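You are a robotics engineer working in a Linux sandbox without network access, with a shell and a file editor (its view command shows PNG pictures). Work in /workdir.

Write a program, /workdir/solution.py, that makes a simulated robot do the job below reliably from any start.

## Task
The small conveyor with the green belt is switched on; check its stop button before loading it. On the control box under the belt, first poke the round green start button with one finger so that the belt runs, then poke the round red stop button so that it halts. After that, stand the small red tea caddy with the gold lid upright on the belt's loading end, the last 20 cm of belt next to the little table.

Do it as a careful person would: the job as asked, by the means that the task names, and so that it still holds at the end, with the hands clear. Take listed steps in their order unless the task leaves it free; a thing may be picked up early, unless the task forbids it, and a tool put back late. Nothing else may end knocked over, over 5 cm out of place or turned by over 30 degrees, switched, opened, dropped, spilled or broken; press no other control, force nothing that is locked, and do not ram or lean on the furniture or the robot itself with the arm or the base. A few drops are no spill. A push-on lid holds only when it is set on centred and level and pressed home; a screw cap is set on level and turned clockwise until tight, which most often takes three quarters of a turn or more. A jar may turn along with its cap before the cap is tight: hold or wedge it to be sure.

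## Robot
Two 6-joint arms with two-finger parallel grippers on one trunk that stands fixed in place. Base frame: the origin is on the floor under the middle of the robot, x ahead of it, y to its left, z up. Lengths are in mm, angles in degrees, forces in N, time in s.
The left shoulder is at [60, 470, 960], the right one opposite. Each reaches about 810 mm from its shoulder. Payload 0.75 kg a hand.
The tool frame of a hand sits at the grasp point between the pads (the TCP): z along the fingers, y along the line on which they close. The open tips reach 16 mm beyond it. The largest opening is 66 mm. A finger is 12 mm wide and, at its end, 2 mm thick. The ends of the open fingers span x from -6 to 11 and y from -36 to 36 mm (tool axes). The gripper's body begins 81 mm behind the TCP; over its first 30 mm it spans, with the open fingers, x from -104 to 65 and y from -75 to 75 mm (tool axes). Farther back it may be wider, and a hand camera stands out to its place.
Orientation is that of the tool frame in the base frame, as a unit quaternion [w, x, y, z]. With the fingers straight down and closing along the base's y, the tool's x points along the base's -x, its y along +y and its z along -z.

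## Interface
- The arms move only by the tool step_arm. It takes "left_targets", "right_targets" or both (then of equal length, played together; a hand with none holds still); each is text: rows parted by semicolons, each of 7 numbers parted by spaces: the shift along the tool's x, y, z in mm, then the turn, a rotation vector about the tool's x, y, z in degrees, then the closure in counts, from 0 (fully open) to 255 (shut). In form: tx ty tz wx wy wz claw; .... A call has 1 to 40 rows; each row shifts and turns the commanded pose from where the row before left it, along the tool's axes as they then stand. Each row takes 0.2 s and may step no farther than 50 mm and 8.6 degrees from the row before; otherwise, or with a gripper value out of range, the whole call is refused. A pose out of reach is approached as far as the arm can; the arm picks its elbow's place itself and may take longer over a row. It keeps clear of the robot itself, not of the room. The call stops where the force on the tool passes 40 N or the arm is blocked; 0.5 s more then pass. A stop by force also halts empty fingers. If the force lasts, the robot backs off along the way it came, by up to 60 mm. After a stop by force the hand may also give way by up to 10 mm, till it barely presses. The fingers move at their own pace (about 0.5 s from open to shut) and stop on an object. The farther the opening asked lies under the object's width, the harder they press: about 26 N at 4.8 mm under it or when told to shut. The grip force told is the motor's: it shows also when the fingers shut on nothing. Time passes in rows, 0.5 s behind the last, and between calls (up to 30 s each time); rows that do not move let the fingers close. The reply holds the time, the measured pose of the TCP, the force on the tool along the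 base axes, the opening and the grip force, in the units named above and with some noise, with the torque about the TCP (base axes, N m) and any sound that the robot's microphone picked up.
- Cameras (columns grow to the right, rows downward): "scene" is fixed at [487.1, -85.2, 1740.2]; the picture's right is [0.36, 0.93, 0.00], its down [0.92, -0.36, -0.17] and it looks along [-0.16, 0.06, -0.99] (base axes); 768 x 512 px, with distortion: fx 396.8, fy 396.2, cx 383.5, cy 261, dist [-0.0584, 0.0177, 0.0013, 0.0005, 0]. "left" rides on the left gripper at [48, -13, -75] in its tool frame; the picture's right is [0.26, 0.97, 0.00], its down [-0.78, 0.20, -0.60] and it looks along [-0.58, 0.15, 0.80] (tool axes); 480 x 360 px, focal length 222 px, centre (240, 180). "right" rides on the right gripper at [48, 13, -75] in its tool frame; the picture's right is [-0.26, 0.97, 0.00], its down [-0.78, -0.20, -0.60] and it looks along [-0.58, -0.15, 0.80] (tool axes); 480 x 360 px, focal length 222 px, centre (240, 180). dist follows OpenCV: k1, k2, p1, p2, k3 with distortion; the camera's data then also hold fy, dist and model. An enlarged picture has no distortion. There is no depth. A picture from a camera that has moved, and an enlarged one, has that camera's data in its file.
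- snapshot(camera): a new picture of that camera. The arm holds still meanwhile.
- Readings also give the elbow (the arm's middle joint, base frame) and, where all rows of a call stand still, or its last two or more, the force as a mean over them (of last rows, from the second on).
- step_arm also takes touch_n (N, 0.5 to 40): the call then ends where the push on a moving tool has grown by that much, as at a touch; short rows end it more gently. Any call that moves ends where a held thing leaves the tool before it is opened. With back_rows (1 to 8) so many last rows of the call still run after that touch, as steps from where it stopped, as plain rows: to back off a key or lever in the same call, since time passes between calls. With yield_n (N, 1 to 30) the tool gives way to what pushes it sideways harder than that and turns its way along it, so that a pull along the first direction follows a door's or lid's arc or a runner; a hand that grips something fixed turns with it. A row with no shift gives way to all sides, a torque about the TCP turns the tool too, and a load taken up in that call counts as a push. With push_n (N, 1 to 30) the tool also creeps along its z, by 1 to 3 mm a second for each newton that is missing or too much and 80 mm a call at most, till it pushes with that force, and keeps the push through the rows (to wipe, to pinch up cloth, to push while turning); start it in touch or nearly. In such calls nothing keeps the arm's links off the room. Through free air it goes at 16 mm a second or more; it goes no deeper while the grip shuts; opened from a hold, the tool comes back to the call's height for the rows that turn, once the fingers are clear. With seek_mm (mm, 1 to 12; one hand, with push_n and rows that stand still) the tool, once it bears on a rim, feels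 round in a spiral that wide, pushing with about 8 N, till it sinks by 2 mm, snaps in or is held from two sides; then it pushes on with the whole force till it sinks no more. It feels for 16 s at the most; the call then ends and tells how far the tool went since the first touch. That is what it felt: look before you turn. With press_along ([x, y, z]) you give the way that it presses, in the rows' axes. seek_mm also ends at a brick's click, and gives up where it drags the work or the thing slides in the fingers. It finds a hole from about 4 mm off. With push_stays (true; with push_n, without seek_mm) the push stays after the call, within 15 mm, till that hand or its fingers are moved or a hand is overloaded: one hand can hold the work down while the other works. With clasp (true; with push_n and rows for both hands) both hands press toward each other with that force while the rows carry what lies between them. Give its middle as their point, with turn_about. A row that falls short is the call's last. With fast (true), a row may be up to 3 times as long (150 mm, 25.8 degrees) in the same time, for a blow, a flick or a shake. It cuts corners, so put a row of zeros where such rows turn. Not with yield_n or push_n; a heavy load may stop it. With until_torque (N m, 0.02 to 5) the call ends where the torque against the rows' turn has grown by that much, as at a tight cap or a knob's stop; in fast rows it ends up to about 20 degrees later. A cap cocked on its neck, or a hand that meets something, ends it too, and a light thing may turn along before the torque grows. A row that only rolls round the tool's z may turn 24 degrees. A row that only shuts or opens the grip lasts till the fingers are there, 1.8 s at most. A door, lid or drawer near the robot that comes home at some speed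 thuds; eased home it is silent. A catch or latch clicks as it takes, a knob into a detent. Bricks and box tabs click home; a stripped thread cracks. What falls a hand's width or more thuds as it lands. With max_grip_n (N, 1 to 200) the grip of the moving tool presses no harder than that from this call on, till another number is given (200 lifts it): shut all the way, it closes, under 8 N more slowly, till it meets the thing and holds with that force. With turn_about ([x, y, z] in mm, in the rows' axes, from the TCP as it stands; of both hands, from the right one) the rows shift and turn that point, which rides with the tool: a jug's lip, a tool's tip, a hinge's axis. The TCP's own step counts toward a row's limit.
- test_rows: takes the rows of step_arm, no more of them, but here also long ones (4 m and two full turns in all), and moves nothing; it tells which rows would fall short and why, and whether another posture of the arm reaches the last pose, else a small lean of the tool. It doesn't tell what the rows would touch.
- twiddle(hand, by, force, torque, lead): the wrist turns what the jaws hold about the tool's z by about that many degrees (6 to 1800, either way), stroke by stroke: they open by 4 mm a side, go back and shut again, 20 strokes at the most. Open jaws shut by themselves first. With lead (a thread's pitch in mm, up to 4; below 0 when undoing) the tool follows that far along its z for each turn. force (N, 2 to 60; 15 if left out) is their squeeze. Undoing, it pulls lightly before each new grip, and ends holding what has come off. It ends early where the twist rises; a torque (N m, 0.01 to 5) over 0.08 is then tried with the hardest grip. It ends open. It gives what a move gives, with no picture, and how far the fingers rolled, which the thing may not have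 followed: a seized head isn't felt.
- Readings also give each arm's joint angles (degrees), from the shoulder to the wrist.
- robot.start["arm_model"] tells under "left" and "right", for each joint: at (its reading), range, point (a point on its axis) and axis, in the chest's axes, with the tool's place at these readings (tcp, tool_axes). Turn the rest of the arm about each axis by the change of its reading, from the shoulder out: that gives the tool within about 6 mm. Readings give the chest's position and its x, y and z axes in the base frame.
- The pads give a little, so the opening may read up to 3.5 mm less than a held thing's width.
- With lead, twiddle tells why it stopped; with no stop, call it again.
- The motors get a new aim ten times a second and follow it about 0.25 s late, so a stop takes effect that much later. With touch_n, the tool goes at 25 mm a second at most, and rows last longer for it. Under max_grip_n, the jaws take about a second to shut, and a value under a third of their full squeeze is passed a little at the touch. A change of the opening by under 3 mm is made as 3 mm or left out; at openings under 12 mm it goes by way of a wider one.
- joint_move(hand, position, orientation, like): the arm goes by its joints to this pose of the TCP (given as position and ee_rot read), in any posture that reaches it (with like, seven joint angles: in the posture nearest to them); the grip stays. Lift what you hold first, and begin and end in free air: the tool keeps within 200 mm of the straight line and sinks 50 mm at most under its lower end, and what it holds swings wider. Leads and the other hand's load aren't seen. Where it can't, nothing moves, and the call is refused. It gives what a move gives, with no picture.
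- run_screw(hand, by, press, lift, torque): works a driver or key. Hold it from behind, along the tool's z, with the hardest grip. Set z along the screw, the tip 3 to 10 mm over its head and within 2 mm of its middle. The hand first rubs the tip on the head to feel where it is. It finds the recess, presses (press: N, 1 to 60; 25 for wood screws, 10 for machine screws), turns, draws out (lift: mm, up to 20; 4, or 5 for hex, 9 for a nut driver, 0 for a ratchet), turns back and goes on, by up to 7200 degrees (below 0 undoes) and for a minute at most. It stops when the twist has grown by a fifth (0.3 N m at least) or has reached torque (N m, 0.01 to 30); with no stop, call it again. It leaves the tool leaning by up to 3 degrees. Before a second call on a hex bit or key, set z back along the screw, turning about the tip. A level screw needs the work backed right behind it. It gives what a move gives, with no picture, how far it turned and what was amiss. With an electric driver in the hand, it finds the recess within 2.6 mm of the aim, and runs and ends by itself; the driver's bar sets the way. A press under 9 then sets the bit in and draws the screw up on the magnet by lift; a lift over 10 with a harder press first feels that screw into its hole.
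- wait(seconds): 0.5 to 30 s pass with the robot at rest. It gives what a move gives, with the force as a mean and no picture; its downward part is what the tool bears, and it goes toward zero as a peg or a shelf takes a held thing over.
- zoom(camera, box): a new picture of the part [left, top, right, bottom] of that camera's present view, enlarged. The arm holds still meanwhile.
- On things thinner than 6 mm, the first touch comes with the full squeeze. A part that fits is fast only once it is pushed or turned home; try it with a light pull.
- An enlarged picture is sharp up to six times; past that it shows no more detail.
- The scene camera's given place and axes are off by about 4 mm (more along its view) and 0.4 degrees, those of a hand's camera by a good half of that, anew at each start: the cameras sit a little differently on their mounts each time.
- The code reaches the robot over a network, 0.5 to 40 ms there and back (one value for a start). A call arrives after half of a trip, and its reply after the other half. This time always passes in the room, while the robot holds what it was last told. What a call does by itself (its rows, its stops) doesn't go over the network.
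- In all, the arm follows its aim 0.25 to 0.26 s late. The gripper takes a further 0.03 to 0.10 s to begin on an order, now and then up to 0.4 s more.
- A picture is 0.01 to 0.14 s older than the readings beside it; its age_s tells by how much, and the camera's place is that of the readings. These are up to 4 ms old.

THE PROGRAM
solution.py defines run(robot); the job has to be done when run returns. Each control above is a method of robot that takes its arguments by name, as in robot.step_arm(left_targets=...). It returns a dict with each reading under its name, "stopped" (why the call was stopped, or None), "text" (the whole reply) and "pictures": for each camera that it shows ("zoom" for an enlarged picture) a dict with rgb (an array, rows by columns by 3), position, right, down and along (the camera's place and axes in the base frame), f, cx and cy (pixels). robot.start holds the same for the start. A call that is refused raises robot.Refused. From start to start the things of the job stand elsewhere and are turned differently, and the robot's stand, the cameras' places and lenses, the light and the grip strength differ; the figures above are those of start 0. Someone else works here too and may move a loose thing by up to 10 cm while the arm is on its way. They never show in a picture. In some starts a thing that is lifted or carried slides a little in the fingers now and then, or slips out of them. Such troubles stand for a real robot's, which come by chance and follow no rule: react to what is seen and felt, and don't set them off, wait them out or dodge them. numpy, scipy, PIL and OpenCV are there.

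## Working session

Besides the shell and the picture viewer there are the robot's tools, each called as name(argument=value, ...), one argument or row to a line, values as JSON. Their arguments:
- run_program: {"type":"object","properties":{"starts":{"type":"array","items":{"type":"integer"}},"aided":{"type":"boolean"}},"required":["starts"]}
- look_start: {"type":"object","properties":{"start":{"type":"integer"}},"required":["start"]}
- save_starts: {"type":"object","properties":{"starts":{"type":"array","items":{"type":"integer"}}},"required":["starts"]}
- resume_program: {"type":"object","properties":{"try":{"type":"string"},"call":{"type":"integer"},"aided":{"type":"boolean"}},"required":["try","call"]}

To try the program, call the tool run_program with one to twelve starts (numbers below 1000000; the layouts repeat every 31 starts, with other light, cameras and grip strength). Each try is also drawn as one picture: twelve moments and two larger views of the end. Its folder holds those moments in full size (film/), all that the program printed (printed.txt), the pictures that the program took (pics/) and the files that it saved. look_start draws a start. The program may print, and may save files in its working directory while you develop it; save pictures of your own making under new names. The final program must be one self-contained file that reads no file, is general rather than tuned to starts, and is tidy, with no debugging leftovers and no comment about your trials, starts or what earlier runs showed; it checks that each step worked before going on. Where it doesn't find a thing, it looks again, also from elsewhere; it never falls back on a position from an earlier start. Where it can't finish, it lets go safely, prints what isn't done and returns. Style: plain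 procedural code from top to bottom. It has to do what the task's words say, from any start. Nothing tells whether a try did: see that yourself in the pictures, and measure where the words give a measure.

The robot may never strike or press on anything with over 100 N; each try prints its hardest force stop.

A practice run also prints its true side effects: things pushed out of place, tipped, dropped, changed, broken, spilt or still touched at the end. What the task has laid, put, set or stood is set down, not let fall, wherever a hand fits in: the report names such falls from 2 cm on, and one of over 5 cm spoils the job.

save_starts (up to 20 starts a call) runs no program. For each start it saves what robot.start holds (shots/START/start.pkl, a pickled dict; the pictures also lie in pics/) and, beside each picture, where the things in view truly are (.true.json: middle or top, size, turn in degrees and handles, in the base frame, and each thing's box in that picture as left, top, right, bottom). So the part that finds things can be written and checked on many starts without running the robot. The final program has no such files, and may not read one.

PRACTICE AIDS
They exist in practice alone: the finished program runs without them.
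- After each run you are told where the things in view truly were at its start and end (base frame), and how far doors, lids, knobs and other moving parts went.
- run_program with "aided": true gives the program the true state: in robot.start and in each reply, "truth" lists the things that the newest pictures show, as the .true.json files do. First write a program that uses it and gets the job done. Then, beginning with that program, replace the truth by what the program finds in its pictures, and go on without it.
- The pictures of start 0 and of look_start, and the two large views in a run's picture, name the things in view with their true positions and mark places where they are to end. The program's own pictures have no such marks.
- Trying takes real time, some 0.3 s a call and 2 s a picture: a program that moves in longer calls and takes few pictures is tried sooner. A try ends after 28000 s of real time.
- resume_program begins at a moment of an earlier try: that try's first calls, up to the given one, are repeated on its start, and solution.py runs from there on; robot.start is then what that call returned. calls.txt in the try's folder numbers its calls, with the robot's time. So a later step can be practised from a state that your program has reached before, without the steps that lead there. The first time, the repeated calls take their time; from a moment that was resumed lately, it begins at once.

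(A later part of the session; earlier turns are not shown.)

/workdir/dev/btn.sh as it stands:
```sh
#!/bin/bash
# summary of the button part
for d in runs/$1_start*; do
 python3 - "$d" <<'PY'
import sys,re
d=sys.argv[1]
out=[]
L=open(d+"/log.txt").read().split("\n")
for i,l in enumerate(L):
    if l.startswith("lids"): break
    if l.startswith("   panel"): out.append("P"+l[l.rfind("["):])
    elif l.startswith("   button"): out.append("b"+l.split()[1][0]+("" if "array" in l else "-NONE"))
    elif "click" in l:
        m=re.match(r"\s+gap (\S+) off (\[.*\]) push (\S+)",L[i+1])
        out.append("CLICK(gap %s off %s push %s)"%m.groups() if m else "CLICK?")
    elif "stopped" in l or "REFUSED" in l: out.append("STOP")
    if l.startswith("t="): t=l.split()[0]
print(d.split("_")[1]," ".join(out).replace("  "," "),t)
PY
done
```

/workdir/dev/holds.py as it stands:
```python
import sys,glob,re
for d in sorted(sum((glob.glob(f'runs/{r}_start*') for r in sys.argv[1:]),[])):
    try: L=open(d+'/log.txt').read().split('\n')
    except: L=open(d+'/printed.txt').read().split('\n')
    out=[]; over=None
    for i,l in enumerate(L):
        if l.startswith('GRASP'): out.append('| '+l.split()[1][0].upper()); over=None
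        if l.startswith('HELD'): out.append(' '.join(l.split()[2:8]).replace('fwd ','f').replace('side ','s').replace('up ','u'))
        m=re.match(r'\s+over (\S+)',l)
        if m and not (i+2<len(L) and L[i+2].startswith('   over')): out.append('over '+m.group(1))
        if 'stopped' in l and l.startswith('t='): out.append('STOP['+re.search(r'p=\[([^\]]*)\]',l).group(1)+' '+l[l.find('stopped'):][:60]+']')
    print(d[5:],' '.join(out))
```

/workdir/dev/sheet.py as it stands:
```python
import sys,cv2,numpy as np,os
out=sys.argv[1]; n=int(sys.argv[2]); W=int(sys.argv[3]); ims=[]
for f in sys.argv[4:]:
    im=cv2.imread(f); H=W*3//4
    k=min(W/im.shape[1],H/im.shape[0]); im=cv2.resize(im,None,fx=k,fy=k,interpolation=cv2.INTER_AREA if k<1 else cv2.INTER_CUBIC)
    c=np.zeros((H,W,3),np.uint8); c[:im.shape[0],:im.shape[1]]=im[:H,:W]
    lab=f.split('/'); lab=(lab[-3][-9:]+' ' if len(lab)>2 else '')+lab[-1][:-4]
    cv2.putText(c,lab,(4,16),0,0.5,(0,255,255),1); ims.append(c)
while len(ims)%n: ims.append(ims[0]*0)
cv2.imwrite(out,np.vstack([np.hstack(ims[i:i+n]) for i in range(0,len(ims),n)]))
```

```bash
cd /workdir && python3 dev/holds.py 014; dev/btn.sh 014 | sed 's/off \[[^]]*\]//g'; grep -B8 -A8 "stopped" runs/014_start128/log.txt | cut -c1-330; grep -B6 -A4 click runs/014_start172/log.txt | cut -c1-150 | head -12
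```

```text
014_start128 | L f-1.1 s3.3 u10.0 over -0.4 | R  STOP[553.9 -16.2 852.1 stopped in row 9 (right hand): the force on the tool passed ] over 27.2
014_start140 | L f5.0 s2.1 u13.1 over -0.1 | R f-1.0 s1.3 u10.6 over 1.0
014_start148 | R f-0.0 s2.1 u10.8 over -2.5
014_start150 | L f-1.0 s-2.1 u11.1 over 0.2 | R f-0.9 s-2.5 u11.2 over -1.3
014_start152 | L f-1.3 s0.9 u10.7 over 0.4 | R f0.8 s-0.1 u12.1 over -1.4
014_start153 | L f-3.0 s0.7 u13.0 over 1.3 | R f-2.0 s-0.7 u11.3 over -6.4
014_start154 | R f0.2 s-0.9 u10.8 over -0.2
014_start167 | L f0.6 s0.5 u13.3 over -0.3 | R f0.1 s1.5 u11.8 over -1.1
014_start170 | L f0.6 s2.2 u11.6 over -0.4 | R f-3.0 s1.2 u11.5 over -9.9
014_start172 | L f-1.6 s0.3 u12.2 STOP[504.6 264.5 860.3 stopped in row 5 (left hand): the held thing left the tool; ] | L f1.2 s1.4 u12.6 over 5.3 | R f-3.9 s-1.7 u12.0 over -9.9
014_start175 | L f-0.2 s-3.7 u10.1 over 1.6 | R f-1.4 s-1.8 u10.3 over 2.7
014_start177 | L f-1.8 s0.4 u8.4 STOP[446.3 204.3 858.6 stopped in row 5 (left hand): the held thing left the tool; ] | L f-1.9 s-1.8 u-0.2 STOP[388.5 137.9 866.1 stopped in row 5 (left hand): the held thing left the tool; ] | L f2.1 s1.0 u12.2 over -0.1 | R f-1.0 s-4.2 u11.0 over 2.2
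start128 P[False] P[False] bg bg CLICK(gap -7.2  push 4.3) P[True] br br CLICK(gap -5.7  push 2.7) P[False] t=53.6
start140 P[False] P[False] bg bg CLICK(gap -7.1  push 6.2) P[True] br br CLICK(gap -5.4  push 4.3) P[False] t=54.0
start148 P[False] P[False] bg bg CLICK(gap -3.9  push 3.8) P[True] br br CLICK(gap -3.3  push 4.1) P[False] t=51.4
start150 P[False] P[False] bg bg CLICK(gap -5.0  push 7.1) P[True] br br CLICK(gap -0.5  push 5.2) P[False] t=54.3
start152 P[False] P[False] bg bg CLICK(gap -5.9  push 3.4) P[True] br br CLICK(gap -4.7  push 7.0) P[False] t=56.1
start153 P[False] P[False] bg bg CLICK(gap -0.4  push 5.2) P[True] br br CLICK(gap 3.4  push 3.5) P[False] t=50.0
start154 P[False] P[False] bg bg CLICK(gap -0.8  push 5.1) P[True] br br CLICK(gap -1.6  push 4.8) P[False] t=51.7
start167 P[False] P[False] bg bg CLICK(gap -12.3  push 3.5) P[True] br br CLICK(gap -8.6  push 3.8) P[False] t=51.8
start170 P[False] P[False] bg bg CLICK(gap -5.6  push 3.0) P[True] br br CLICK(gap -4.9  push 5.7) P[False] t=54.4
start172 P[False] P[False] bg bg CLICK(gap -0.8  push 3.2) P[True] br br CLICK(gap 4.0  push 2.7) P[False] t=45.3
start175 P[False] P[False] bg bg CLICK(gap -4.2  push 4.4) P[True] br br CLICK(gap -2.2  push 2.8) P[False] t=50.1
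start177 P[False] P[False] bg bg CLICK(gap 1.4  push 5.2) P[True] br br CLICK(gap -0.4  push 3.6) P[False] t=47.4
   stage 0 top [445.2 101.3 830.8] miss [-1.1  0.5  1. ] axis [-4.   3.5 99.9]
GRASP right tcp-scene [-9.8 13.3 -5.3]
t=103.1 r d=[0. 0. 0.] p=[446.6  99.7 821.1] F=[ -9.4 -15.6   3.9] w=45.8 q=[ 57  53   0  63 -14  19  13]   
t=104.2 r d=[ 0.  0. 28.] p=[444.2  98.1 821.3] F=[-3.7 -4.4 -6.9] w=45.8 q=[ 57  53   0  62 -11  22   9]   
t=105.3 r d=[ 0.   0.  27.8] p=[443.9  98.1 843.5] F=[-3.2 -2.6 -9.1] w=46.0 q=[ 57  51   0  61 -10  26   8]   
t=106.6 r d=[0.  0.  5.6] p=[444.4  98.7 849.3] F=[-1.5 -2.1 -8.7] w=45.5 q=[57 51  0 60 -9 27  7]   
HELD ?
t=107.5 r d=[41.6  2.5 -0.2] p=[486.8 104.  880.6] F=[-19.1 -25.1   0.1] w=45.5 q=[54 55  0 47 -8 32  6]   
t=109.8 r d=[ 138.2 -236.8  -31.5] p=[553.9 -16.2 852.1] F=[-14.6 -16.3   1.9] w=45.2 q=[ 44  46   0  70 -13  18  15] stopped in row 9 (right hand): the force on the tool passed its limit at 40 N (the readings are from after the stop); the commanded pose is now the measured one ['stops so far: 1, the hardest at 40 N', 'stopped i
t=111.4 r d=[  71.1 -116.6   -3. ] p=[ 621.7 -114.9  853.1] F=[15.5 16.2  3.3] w=45.2 q=[ 34  45   0  74 -16  14  16]  ['stops so far: 1, the hardest at 40 N'] 
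t=112.1 r d=[  3.3 -17.9  -4. ] p=[ 626.2 -130.8  853. ] F=[14.1 17.7  5.2] w=45.2 q=[ 32  44   0  76 -13  12  11]  ['stops so far: 1, the hardest at 40 N'] 
t=113.2 r d=[-0. -0. -8.] p=[ 626.4 -130.9  852.9] F=[ 7.5 11.4  8.6] w=45.2 q=[ 32  44   0  76 -13  11  12]  ['stops so far: 1, the hardest at 40 N'] 
   over 31.8 bearing 8.6 free inf
t=114.3 r d=[-0. -0. -8.] p=[ 628.2 -131.   852.6] F=[-1.5  3.8 12.5] w=45.2 q=[ 32  44   0  76 -14  10  13]  ['stops so far: 1, the hardest at 40 N'] 
   over 31.5 bearing 12.52 free inf
t=115.4 r d=[-0. -0. -8.] p=[ 630.2 -130.1  851.9] F=[-2.5  3.  15.1] w=45.2 q=[ 32  44   0  76 -16   9  14]  ['stops so far: 1, the hardest at 40 N'] 
   over 30.8 bearing 15.14 free inf
--
   over 27.2 bearing 24.11 free inf
t=119.5 r d=[ 0.  0. 12.] p=[ 635.2 -127.6  848.2] F=[ 0.1  4.9 12.8] w=45.2 q=[ 31  46   0  76 -19   7  17]  ['stops so far: 1, the hardest at 40 N'] 
t=120.8 r d=[0. 0. 0.] p=[ 630.2 -143.4  816.9] F=[-0.4  1.7  4.4] w=66.0 q=[ 31  47   0  77 -18   9  16]  ['stops so far: 1, the hardest at 40 N'] 
t=122.1 r d=[  0.    0.  113.1] p=[ 626.1 -147.8  895.3] F=[-2.9 -0.4 -9.5] w=66.0 q=[30 39  0 74 -7 23  4]  ['stops so far: 1, the hardest at 40 N'] 
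t=123.2 r d=[ 0.   0.  34.7] p=[ 626.5 -147.4  929.5] F=[-2.5 -0.8 -9.2] w=66.0 q=[30 37  0 71 -6 28  3]  ['stops so far: 1, the hardest at 40 N'] 
t=126.5 r d=[-336.5 -352.6  100.5] p=[ 297.2 -501.1 1053.1] F=[10.5 -0.5  3. ] w=66.0 q=[ -9 -26   0 116   2  85  -9]  ['stops so far: 1, the hardest at 40 N'] 
lids [array([ 657.6, -139.3,  836. ]), array([388.4, 295.9, 836. ])] [38.8 -4.3]
caddy at [ 657.6 -139.3  836. ] from end 114 33
Done: the belt ran and stopped, and the red caddy stands on its loading end.
t=19.7 r d=[3.  0.8 0.1] p=[ 430.4 -131.7  724.8] F=[-8.5 -8.2  8.1] w=65.9 q=[ 47  42   0 114  33 -22 -19]   
   gap 7.8 off [0.  0.8 0.1] push 0.0
t=20.8 r d=[ 3.  -1.6 -1.1] p=[ 433.8 -134.4  723.5] F=[-8.7 -7.   8.1] w=65.9 q=[ 46  42   0 114  32 -22 -18]   
   gap 4.5 off [ 0.  -1.6 -1.1] push 0.2
t=21.9 r d=[3. 0. 0.] p=[ 435.7 -133.3  723.4] F=[-10.7  -9.2   8.6] w=65.9 q=[ 46  43   0 113  32 -22 -18]   
   gap 1.1 off [0.  1.1 0.2] push 2.2
t=23.1 r d=[3. 0. 0.] p=[ 437.4 -132.8  723. ] F=[-11.7  -9.    8.7] w=65.9 q=[ 46  43   0 113  32 -22 -18]  ['heard: click'] 
   gap -0.8 off [ 0.  -0.   0.4] push 3.2
t=24.2 r d=[2. 0. 0.] p=[ 438.6 -132.7  722.6] F=[-12.3  -8.    9.3] w=65.9 q=[ 46  43   0 113  32 -21 -19]   
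   gap -2.5 off [ 0.  -0.5  0.9] push 3.9
t=25.1 r d=[-45.  -0.  -0.] p=[ 396.1 -138.7  707.4] F=[  6.9   6.6 -11.9] w=65.9 q=[ 51  43   0 118  34 -26 -17]   
--
```

```bash
cd /workdir && for s in 170 172; do tac runs/014_start$s/log.txt | awk '/^GRASP/{print; exit} {print}' | tac | grep -v "^   over" | cut -c1-120 | sed -n '2,26p'; done; ls runs/014_start128/pics/*right.png | tail -2; ls runs/014_start177/pics/*left.png | tr '\n' ' '; grep -n "snapshot" runs/014_start177/calls.txt | tail -30 | cut -c1-60 | tr '\n' ';'
```

```text
t=101.8 r d=[0. 0. 0.] p=[391.4 137.1 824.8] F=[ -8.1 -18.1   4.5] w=44.7 q=[ 62  53   0  66 -12  12  10]   
t=102.9 r d=[ 0.  0. 28.] p=[390.3 133.7 824.9] F=[-0.1  0.2 -6.6] w=44.7 q=[ 62  52   0  65 -11  14   8]   
t=104.0 r d=[ 0.   0.  27.9] p=[390.  133.1 846. ] F=[ 0.4  1.5 -8.9] w=44.7 q=[62 50  0 65 -9 18  6]   
t=104.8 r d=[0.  0.  6.8] p=[389.9 133.4 853.7] F=[ 0.9  1.7 -9.7] w=44.7 q=[62 49  0 65 -8 19  6]   
HELD right fwd -3.0 side 1.2 up 11.5 misfit 0.10 w 44.7
t=105.7 r d=[47.5 11.  -0.9] p=[438.3 148.8 885.1] F=[-13.9 -22.8   1.3] w=44.7 q=[59 55  0 48 -5 27  3]   
t=108.2 r d=[ 196.8 -239.6  -32.3] p=[628.8 -90.5 825.7] F=[20.2 15.3 -7. ] w=44.7 q=[ 35  51   0  67 -12  14  10]   
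t=109.3 r d=[-0. -0. -3.] p=[629.6 -91.7 826. ] F=[17.  13.1 -6.6] w=44.7 q=[ 34  51   0  67 -12  14  10]   
t=110.4 r d=[-0. -0. -3.] p=[630.2 -91.8 826.7] F=[ 9.4  7.  -4.6] w=44.7 q=[ 34  51   0  67 -12  14  10]   
t=111.5 r d=[-0. -0. -3.] p=[630.9 -91.3 827.5] F=[-0.5 -0.8 -1.6] w=44.7 q=[ 34  51   0  67 -12  14  10]   
t=112.6 r d=[-0. -0. -3.] p=[631.2 -91.5 828.2] F=[-7.4 -5.8 -0.1] w=44.7 q=[ 34  51   0  67 -12  14  10]   
t=113.8 r d=[-0. -0. -3.] p=[632.2 -90.7 829.8] F=[-10.4  -8.2   1.7] w=44.7 q=[ 34  51   0  67 -13  14  10]   
t=114.8 r d=[-0. -0. -3.] p=[633.2 -90.4 831. ] F=[-12.1  -9.5   3.5] w=44.7 q=[ 34  51   0  67 -13  14  11]   
t=116.0 r d=[-0. -0. -3.] p=[634.1 -89.2 832.6] F=[-5.7 -4.5  4.5] w=44.7 q=[ 34  51   0  66 -13  13  11]   
t=117.1 r d=[-0. -0. -3.] p=[635.  -89.  832.8] F=[-3.8 -2.9  5.5] w=44.7 q=[ 34  51   0  67 -14  12  12]   
t=118.2 r d=[-0. -0. -3.] p=[635.1 -88.7 831.9] F=[1.9 1.9 5.2] w=44.7 q=[ 34  51   0  67 -14  12  12]   
t=119.3 r d=[-0. -0. -3.] p=[634.9 -89.2 827.6] F=[-3.  -1.9  5.6] w=44.7 q=[ 34  52   0  67 -14  12  12]   
t=120.4 r d=[-0. -0. -3.] p=[635.2 -89.2 825.6] F=[-3.4 -2.9  6.2] w=44.7 q=[ 34  52   0  67 -15  12  13]   
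t=121.5 r d=[-0. -0. -3.] p=[635.6 -88.9 825.3] F=[-7.5 -6.5  8.1] w=44.7 q=[ 34  52   0  67 -15  11  13]   
t=122.6 r d=[-0. -0. -3.] p=[636.6 -88.8 825.3] F=[0.8 0.8 7.8] w=44.7 q=[ 34  52   0  67 -16  11  15]   
t=123.7 r d=[-0. -0. -3.] p=[636.9 -88.6 825.2] F=[-6.5 -4.6 10.4] w=44.7 q=[ 34  52   0  67 -16  10  14]   
t=124.8 r d=[-0. -0. -3.] p=[637.  -88.5 824.8] F=[-15.1 -12.8  13.6] w=44.7 q=[ 34  52   0  67 -17  10  15]   
t=125.9 r d=[-0. -0. -3.] p=[637.6 -87.9 825.1] F=[-15.9 -13.4  14.9] w=44.7 q=[ 34  52   0  66 -17  10  15]   
t=127.0 r d=[-0. -0. -3.] p=[638.6 -87.6 825. ] F=[-15.9 -13.4  16.4] w=44.7 q=[ 34  53   0  66 -18  10  16]   
t=128.1 r d=[-0. -0. -3.] p=[639.1 -86.9 824.9] F=[-16.1 -13.9  17. ] w=44.7 q=[ 34  53   0  66 -18   9  16]   
t=116.2 r d=[0. 0. 0.] p=[404.7 138.8 834.2] F=[-12.  -18.1   4.2] w=44.0 q=[60 53  0 65  8  9 -6]   
t=117.3 r d=[ 0.  0. 28.] p=[402.5 135.8 834. ] F=[-0.4 -1.2 -7.5] w=44.0 q=[60 52  0 65  6 12 -5]   
t=118.4 r d=[ 0.   0.  28.2] p=[402.4 135.4 855.5] F=[  0.6  -0.5 -10.6] w=44.0 q=[60 50  0 64  5 15 -3]   
t=119.1 r d=[0.  0.  6.7] p=[402.8 135.6 863.5] F=[ 3.5  5.7 -9. ] w=44.0 q=[60 49  0 64  4 16 -3]   
HELD right fwd -3.9 side -1.7 up 12.0 misfit 0.07 w 44.0
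t=120.1 r d=[35.7  8.2 -1.3] p=[438.  147.5 893. ] F=[-16.6 -24.4   0.3] w=44.0 q=[58 53  0 53  3 21 -1]   
t=122.6 r d=[ 206.5 -237.7  -30.8] p=[643.7 -89.6 832.9] F=[23.4 14.9 -8.1] w=43.7 q=[33 52  0 64  4 12 -2]   
t=123.7 r d=[-0. -0. -3.] p=[644.4 -90.3 833.5] F=[17.7 11.8 -5.6] w=43.7 q=[33 52  0 64  4 12 -3]   
t=124.9 r d=[-0. -0. -3.] p=[644.5 -90.6 833. ] F=[18.7 11.7 -5.4] w=43.7 q=[33 52  0 65  4 12 -3]   
t=126.0 r d=[-0. -0. -3.] p=[644.8 -90.5 833.4] F=[17.1 10.8 -4.3] w=43.7 q=[33 52  0 65  4 11 -3]   
t=127.1 r d=[-0. -0. -3.] p=[644.6 -90.6 833. ] F=[18.5 10.9 -3.1] w=43.7 q=[33 52  0 65  4 11 -2]   
t=128.2 r d=[-0. -0. -3.] p=[644.6 -90.5 833.2] F=[ 5.7  4.  -1.1] w=43.7 q=[33 52  0 65  4 11 -2]   
t=129.3 r d=[-0. -0. -3.] p=[645.3 -90.4 833.7] F=[11.7  8.  -0.4] w=43.7 q=[33 52  0 65  4 10 -3]   
t=130.4 r d=[-0. -0. -3.] p=[645.7 -90.3 834.1] F=[2.8 1.1 1.5] w=43.7 q=[33 52  0 65  4 10 -3]   
t=131.6 r d=[-0. -0. -3.] p=[645.9 -89.4 834.6] F=[0.2 1.  1.6] w=43.7 q=[33 52  0 65  5 10 -3]   
t=132.7 r d=[-0. -0. -3.] p=[645.8 -89.3 834.3] F=[4.4 3.5 3.6] w=43.7 q=[33 52  0 65  5  9 -3]   
t=133.8 r d=[-0. -0. -3.] p=[646.  -89.1 834.4] F=[2.4 1.3 4.8] w=43.7 q=[33 52  0 65  5  9 -3]   
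t=134.9 r d=[-0. -0. -3.] p=[646.  -89.1 833.6] F=[3.  2.8 5.6] w=43.7 q=[33 53  0 66  6  9 -4]   
t=136.0 r d=[-0. -0. -3.] p=[646.1 -89.1 833.4] F=[-1.4  0.2  7. ] w=43.7 q=[33 53  0 66  6  9 -4]   
t=137.1 r d=[-0. -0. -3.] p=[646.5 -88.8 833.2] F=[-5.6 -2.   8.6] w=43.7 q=[33 53  0 66  6  8 -4]   
t=138.2 r d=[-0. -0. -3.] p=[646.9 -88.5 833. ] F=[-10.9  -5.1  10.7] w=43.7 q=[33 53  0 66  7  8 -5]   
t=139.4 r d=[-0. -0. -3.] p=[647.3 -88.  832.6] F=[-13.9  -6.8  12.2] w=43.7 q=[33 53  0 66  7  8 -5]   
t=140.5 r d=[-0. -0. -3.] p=[648.  -87.4 832.4] F=[-11.6  -6.   13. ] w=43.7 q=[33 53  0 66  7  7 -6]   
t=141.6 r d=[-0. -0. -3.] p=[648.8 -87.4 832. ] F=[-19.8  -9.7  15.2] w=43.7 q=[33 53  0 65  8  7 -6]   
t=142.7 r d=[-0. -0. -3.] p=[649.4 -86.9 831.9] F=[-5.5 -2.4 14.2] w=43.3 q=[33 53  0 65  8  6 -6]   
runs/014_start128/pics/124_right.png
runs/014_start128/pics/133_right.png
runs/014_start177/pics/000_left.png runs/014_start177/pics/064_left.png runs/014_start177/pics/067_left.png runs/014_start177/pics/069_left.png runs/014_start177/pics/071_left.png runs/014_start177/pics/081_left.png runs/014_start177/pics/084_left.png runs/014_start177/pics/086_left.png runs/014_start177/pics/088_left.png runs/014_start177/pics/090_left.png runs/014_start177/pics/098_left.png runs/014_start177/pics/111_left.png runs/014_start177/pics/114_left.png runs/014_start177/pics/116_left.png runs/014_start177/pics/118_left.png runs/014_start177/pics/120_left.png runs/014_start177/pics/128_left.png runs/014_start177/pics/141_left.png runs/014_start177/pics/143_left.png runs/014_start177/pics/146_left.png runs/014_start177/pics/148_left.png runs/014_start177/pics/150_left.png runs/014_start177/pics/158_left.png 63:63 54.9 s snapshot;67:67 59.8 s snapshot;72:72 63.4 s snapshot;74:74 64.8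 s snapshot;76:76 66.0 s snapshot;78:78 67.0 s snapshot;80:80 68.1 s snapshot;87:87 74.3 s snapshot;93:93 82.6 s snapshot;98:98 86.2 s snapshot;100:100 87.9 s snapshot;102:102 88.9 s snapshot;104:104 89.9 s snapshot;106:106 91.0 s snapshot;113:113 97.3 s snapshot;119:119 106.1 s snapshot;124:124 109.9 s snapshot;126:126 111.3 s snapshot;128:128 112.4 s snapshot;130:130 113.4 s snapshot;132:132 114.4 s snapshot;139:139 120.6 s snapshot;158:158 142.2 s snapshot;163:163 146.9 s snapshot;165:165 148.3 s snapshot;167:167 149.3 s snapshot;169:169 150.3 s snapshot;171:171 151.4 s snapshot;178:178 158.0 s snapshot;201:201 186.8 s snapshot;
```

```bash
cd /workdir && python3 dev/sheet.py /tmp/s.png 3 600 runs/014_start128/pics/124_right.png runs/014_start128/pics/133_right.png runs/014_start170/pics/$(ls runs/014_start170/pics | grep right.png | tail -1) runs/014_start177/pics/098_left.png runs/014_start177/pics/128_left.png runs/014_start177/pics/158_left.png; grep -A7 "^GRASP" runs/014_start177/log.txt | cut -c1-150 | head -20
```

```text
GRASP left tcp-scene [-1.   6.9 -0.8]
t=72.2 l d=[0. 0. 0.] p=[507.3 301.6 824.5] F=[ 5.4 -2.6  8.4] w=46.1 q=[22 28  0 98 -4 42  8]   
t=73.4 l d=[ 0.  0. 28.] p=[498.2 306.4 829.1] F=[ -2.9   0.3 -10.4] w=46.1 q=[22 27  0 98 -4 46  8]   
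t=74.3 l d=[ 0.   0.  23.4] p=[498.8 306.4 852.8] F=[-2.3  0.2 -9.7] w=46.1 q=[22 25  0 96 -4 50  7]   
HELD left fwd -1.8 side 0.4 up 8.4 misfit 0.15 w 46.1
t=76.3 l d=[-113.5 -169.5   -0.3] p=[446.3 204.3 858.6] F=[ 4.7 -3.   1.6] w=0.0 q=[36 24  0 96 -4 50  7] stopped in row 5 (left hand): the held thing
t=77.8 l d=[0. 0. 0.] p=[445.9 204.1 858.5] F=[-0.8  0.1  0. ] w=65.9 q=[36 24  0 96 -4 50  7]   
t=79.1 l d=[ 0.   0.  71.5] p=[443.4 206.9 915.8] F=[-1.1  0.4 -8.3] w=65.9 q=[36 20  0 91 -4 61  6]   
--
GRASP left tcp-scene [-2.4  8.5 -3.9]
t=95.1 l d=[0. 0. 0.] p=[475.1 267.6 822.1] F=[-14.1   7.1   2.3] w=46.1 q=[ 26  26   0 102  -1  41   0]   
t=96.3 l d=[ 0.  0. 28.] p=[471.1 269.6 832. ] F=[ -2.   -0.2 -10.1] w=46.1 q=[ 26  25   0 100  -1  45   0]   
t=97.3 l d=[ 0.   0.  18.1] p=[471.1 269.9 850.9] F=[ 0.1 -0.3 -9.9] w=45.4 q=[ 26  23   0 100  -1  48   0]   
HELD left fwd -1.9 side -1.8 up -0.2 misfit 1.51 w 45.4
t=99.5 l d=[ -86.4 -132.    -0.8] p=[388.5 137.9 866.1] F=[ 1.6 -0.6  0.7] w=0.0 q=[46 23  0 97 -2 49  0] stopped in row 5 (left hand): the held thing
t=101.0 l d=[0. 0. 0.] p=[388.1 137.9 866. ] F=[-0.3  0.7 -0.2] w=65.9 q=[46 23  0 97 -2 49  0]   
t=102.3 l d=[ 0.  0. 64.] p=[386.4 140.  915.1] F=[-1.   1.4 -9.3] w=65.9 q=[46 19  0 92 -2 60  0]   
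--
GRASP left tcp-scene [-2.  12.4 -4.1]
t=118.6 l d=[0. 0. 0.] p=[411.  167.4 821.8] F=[ 1.2 -0.7  5.9] w=45.7 q=[ 42  26   0 104  -3  37   1]   
```

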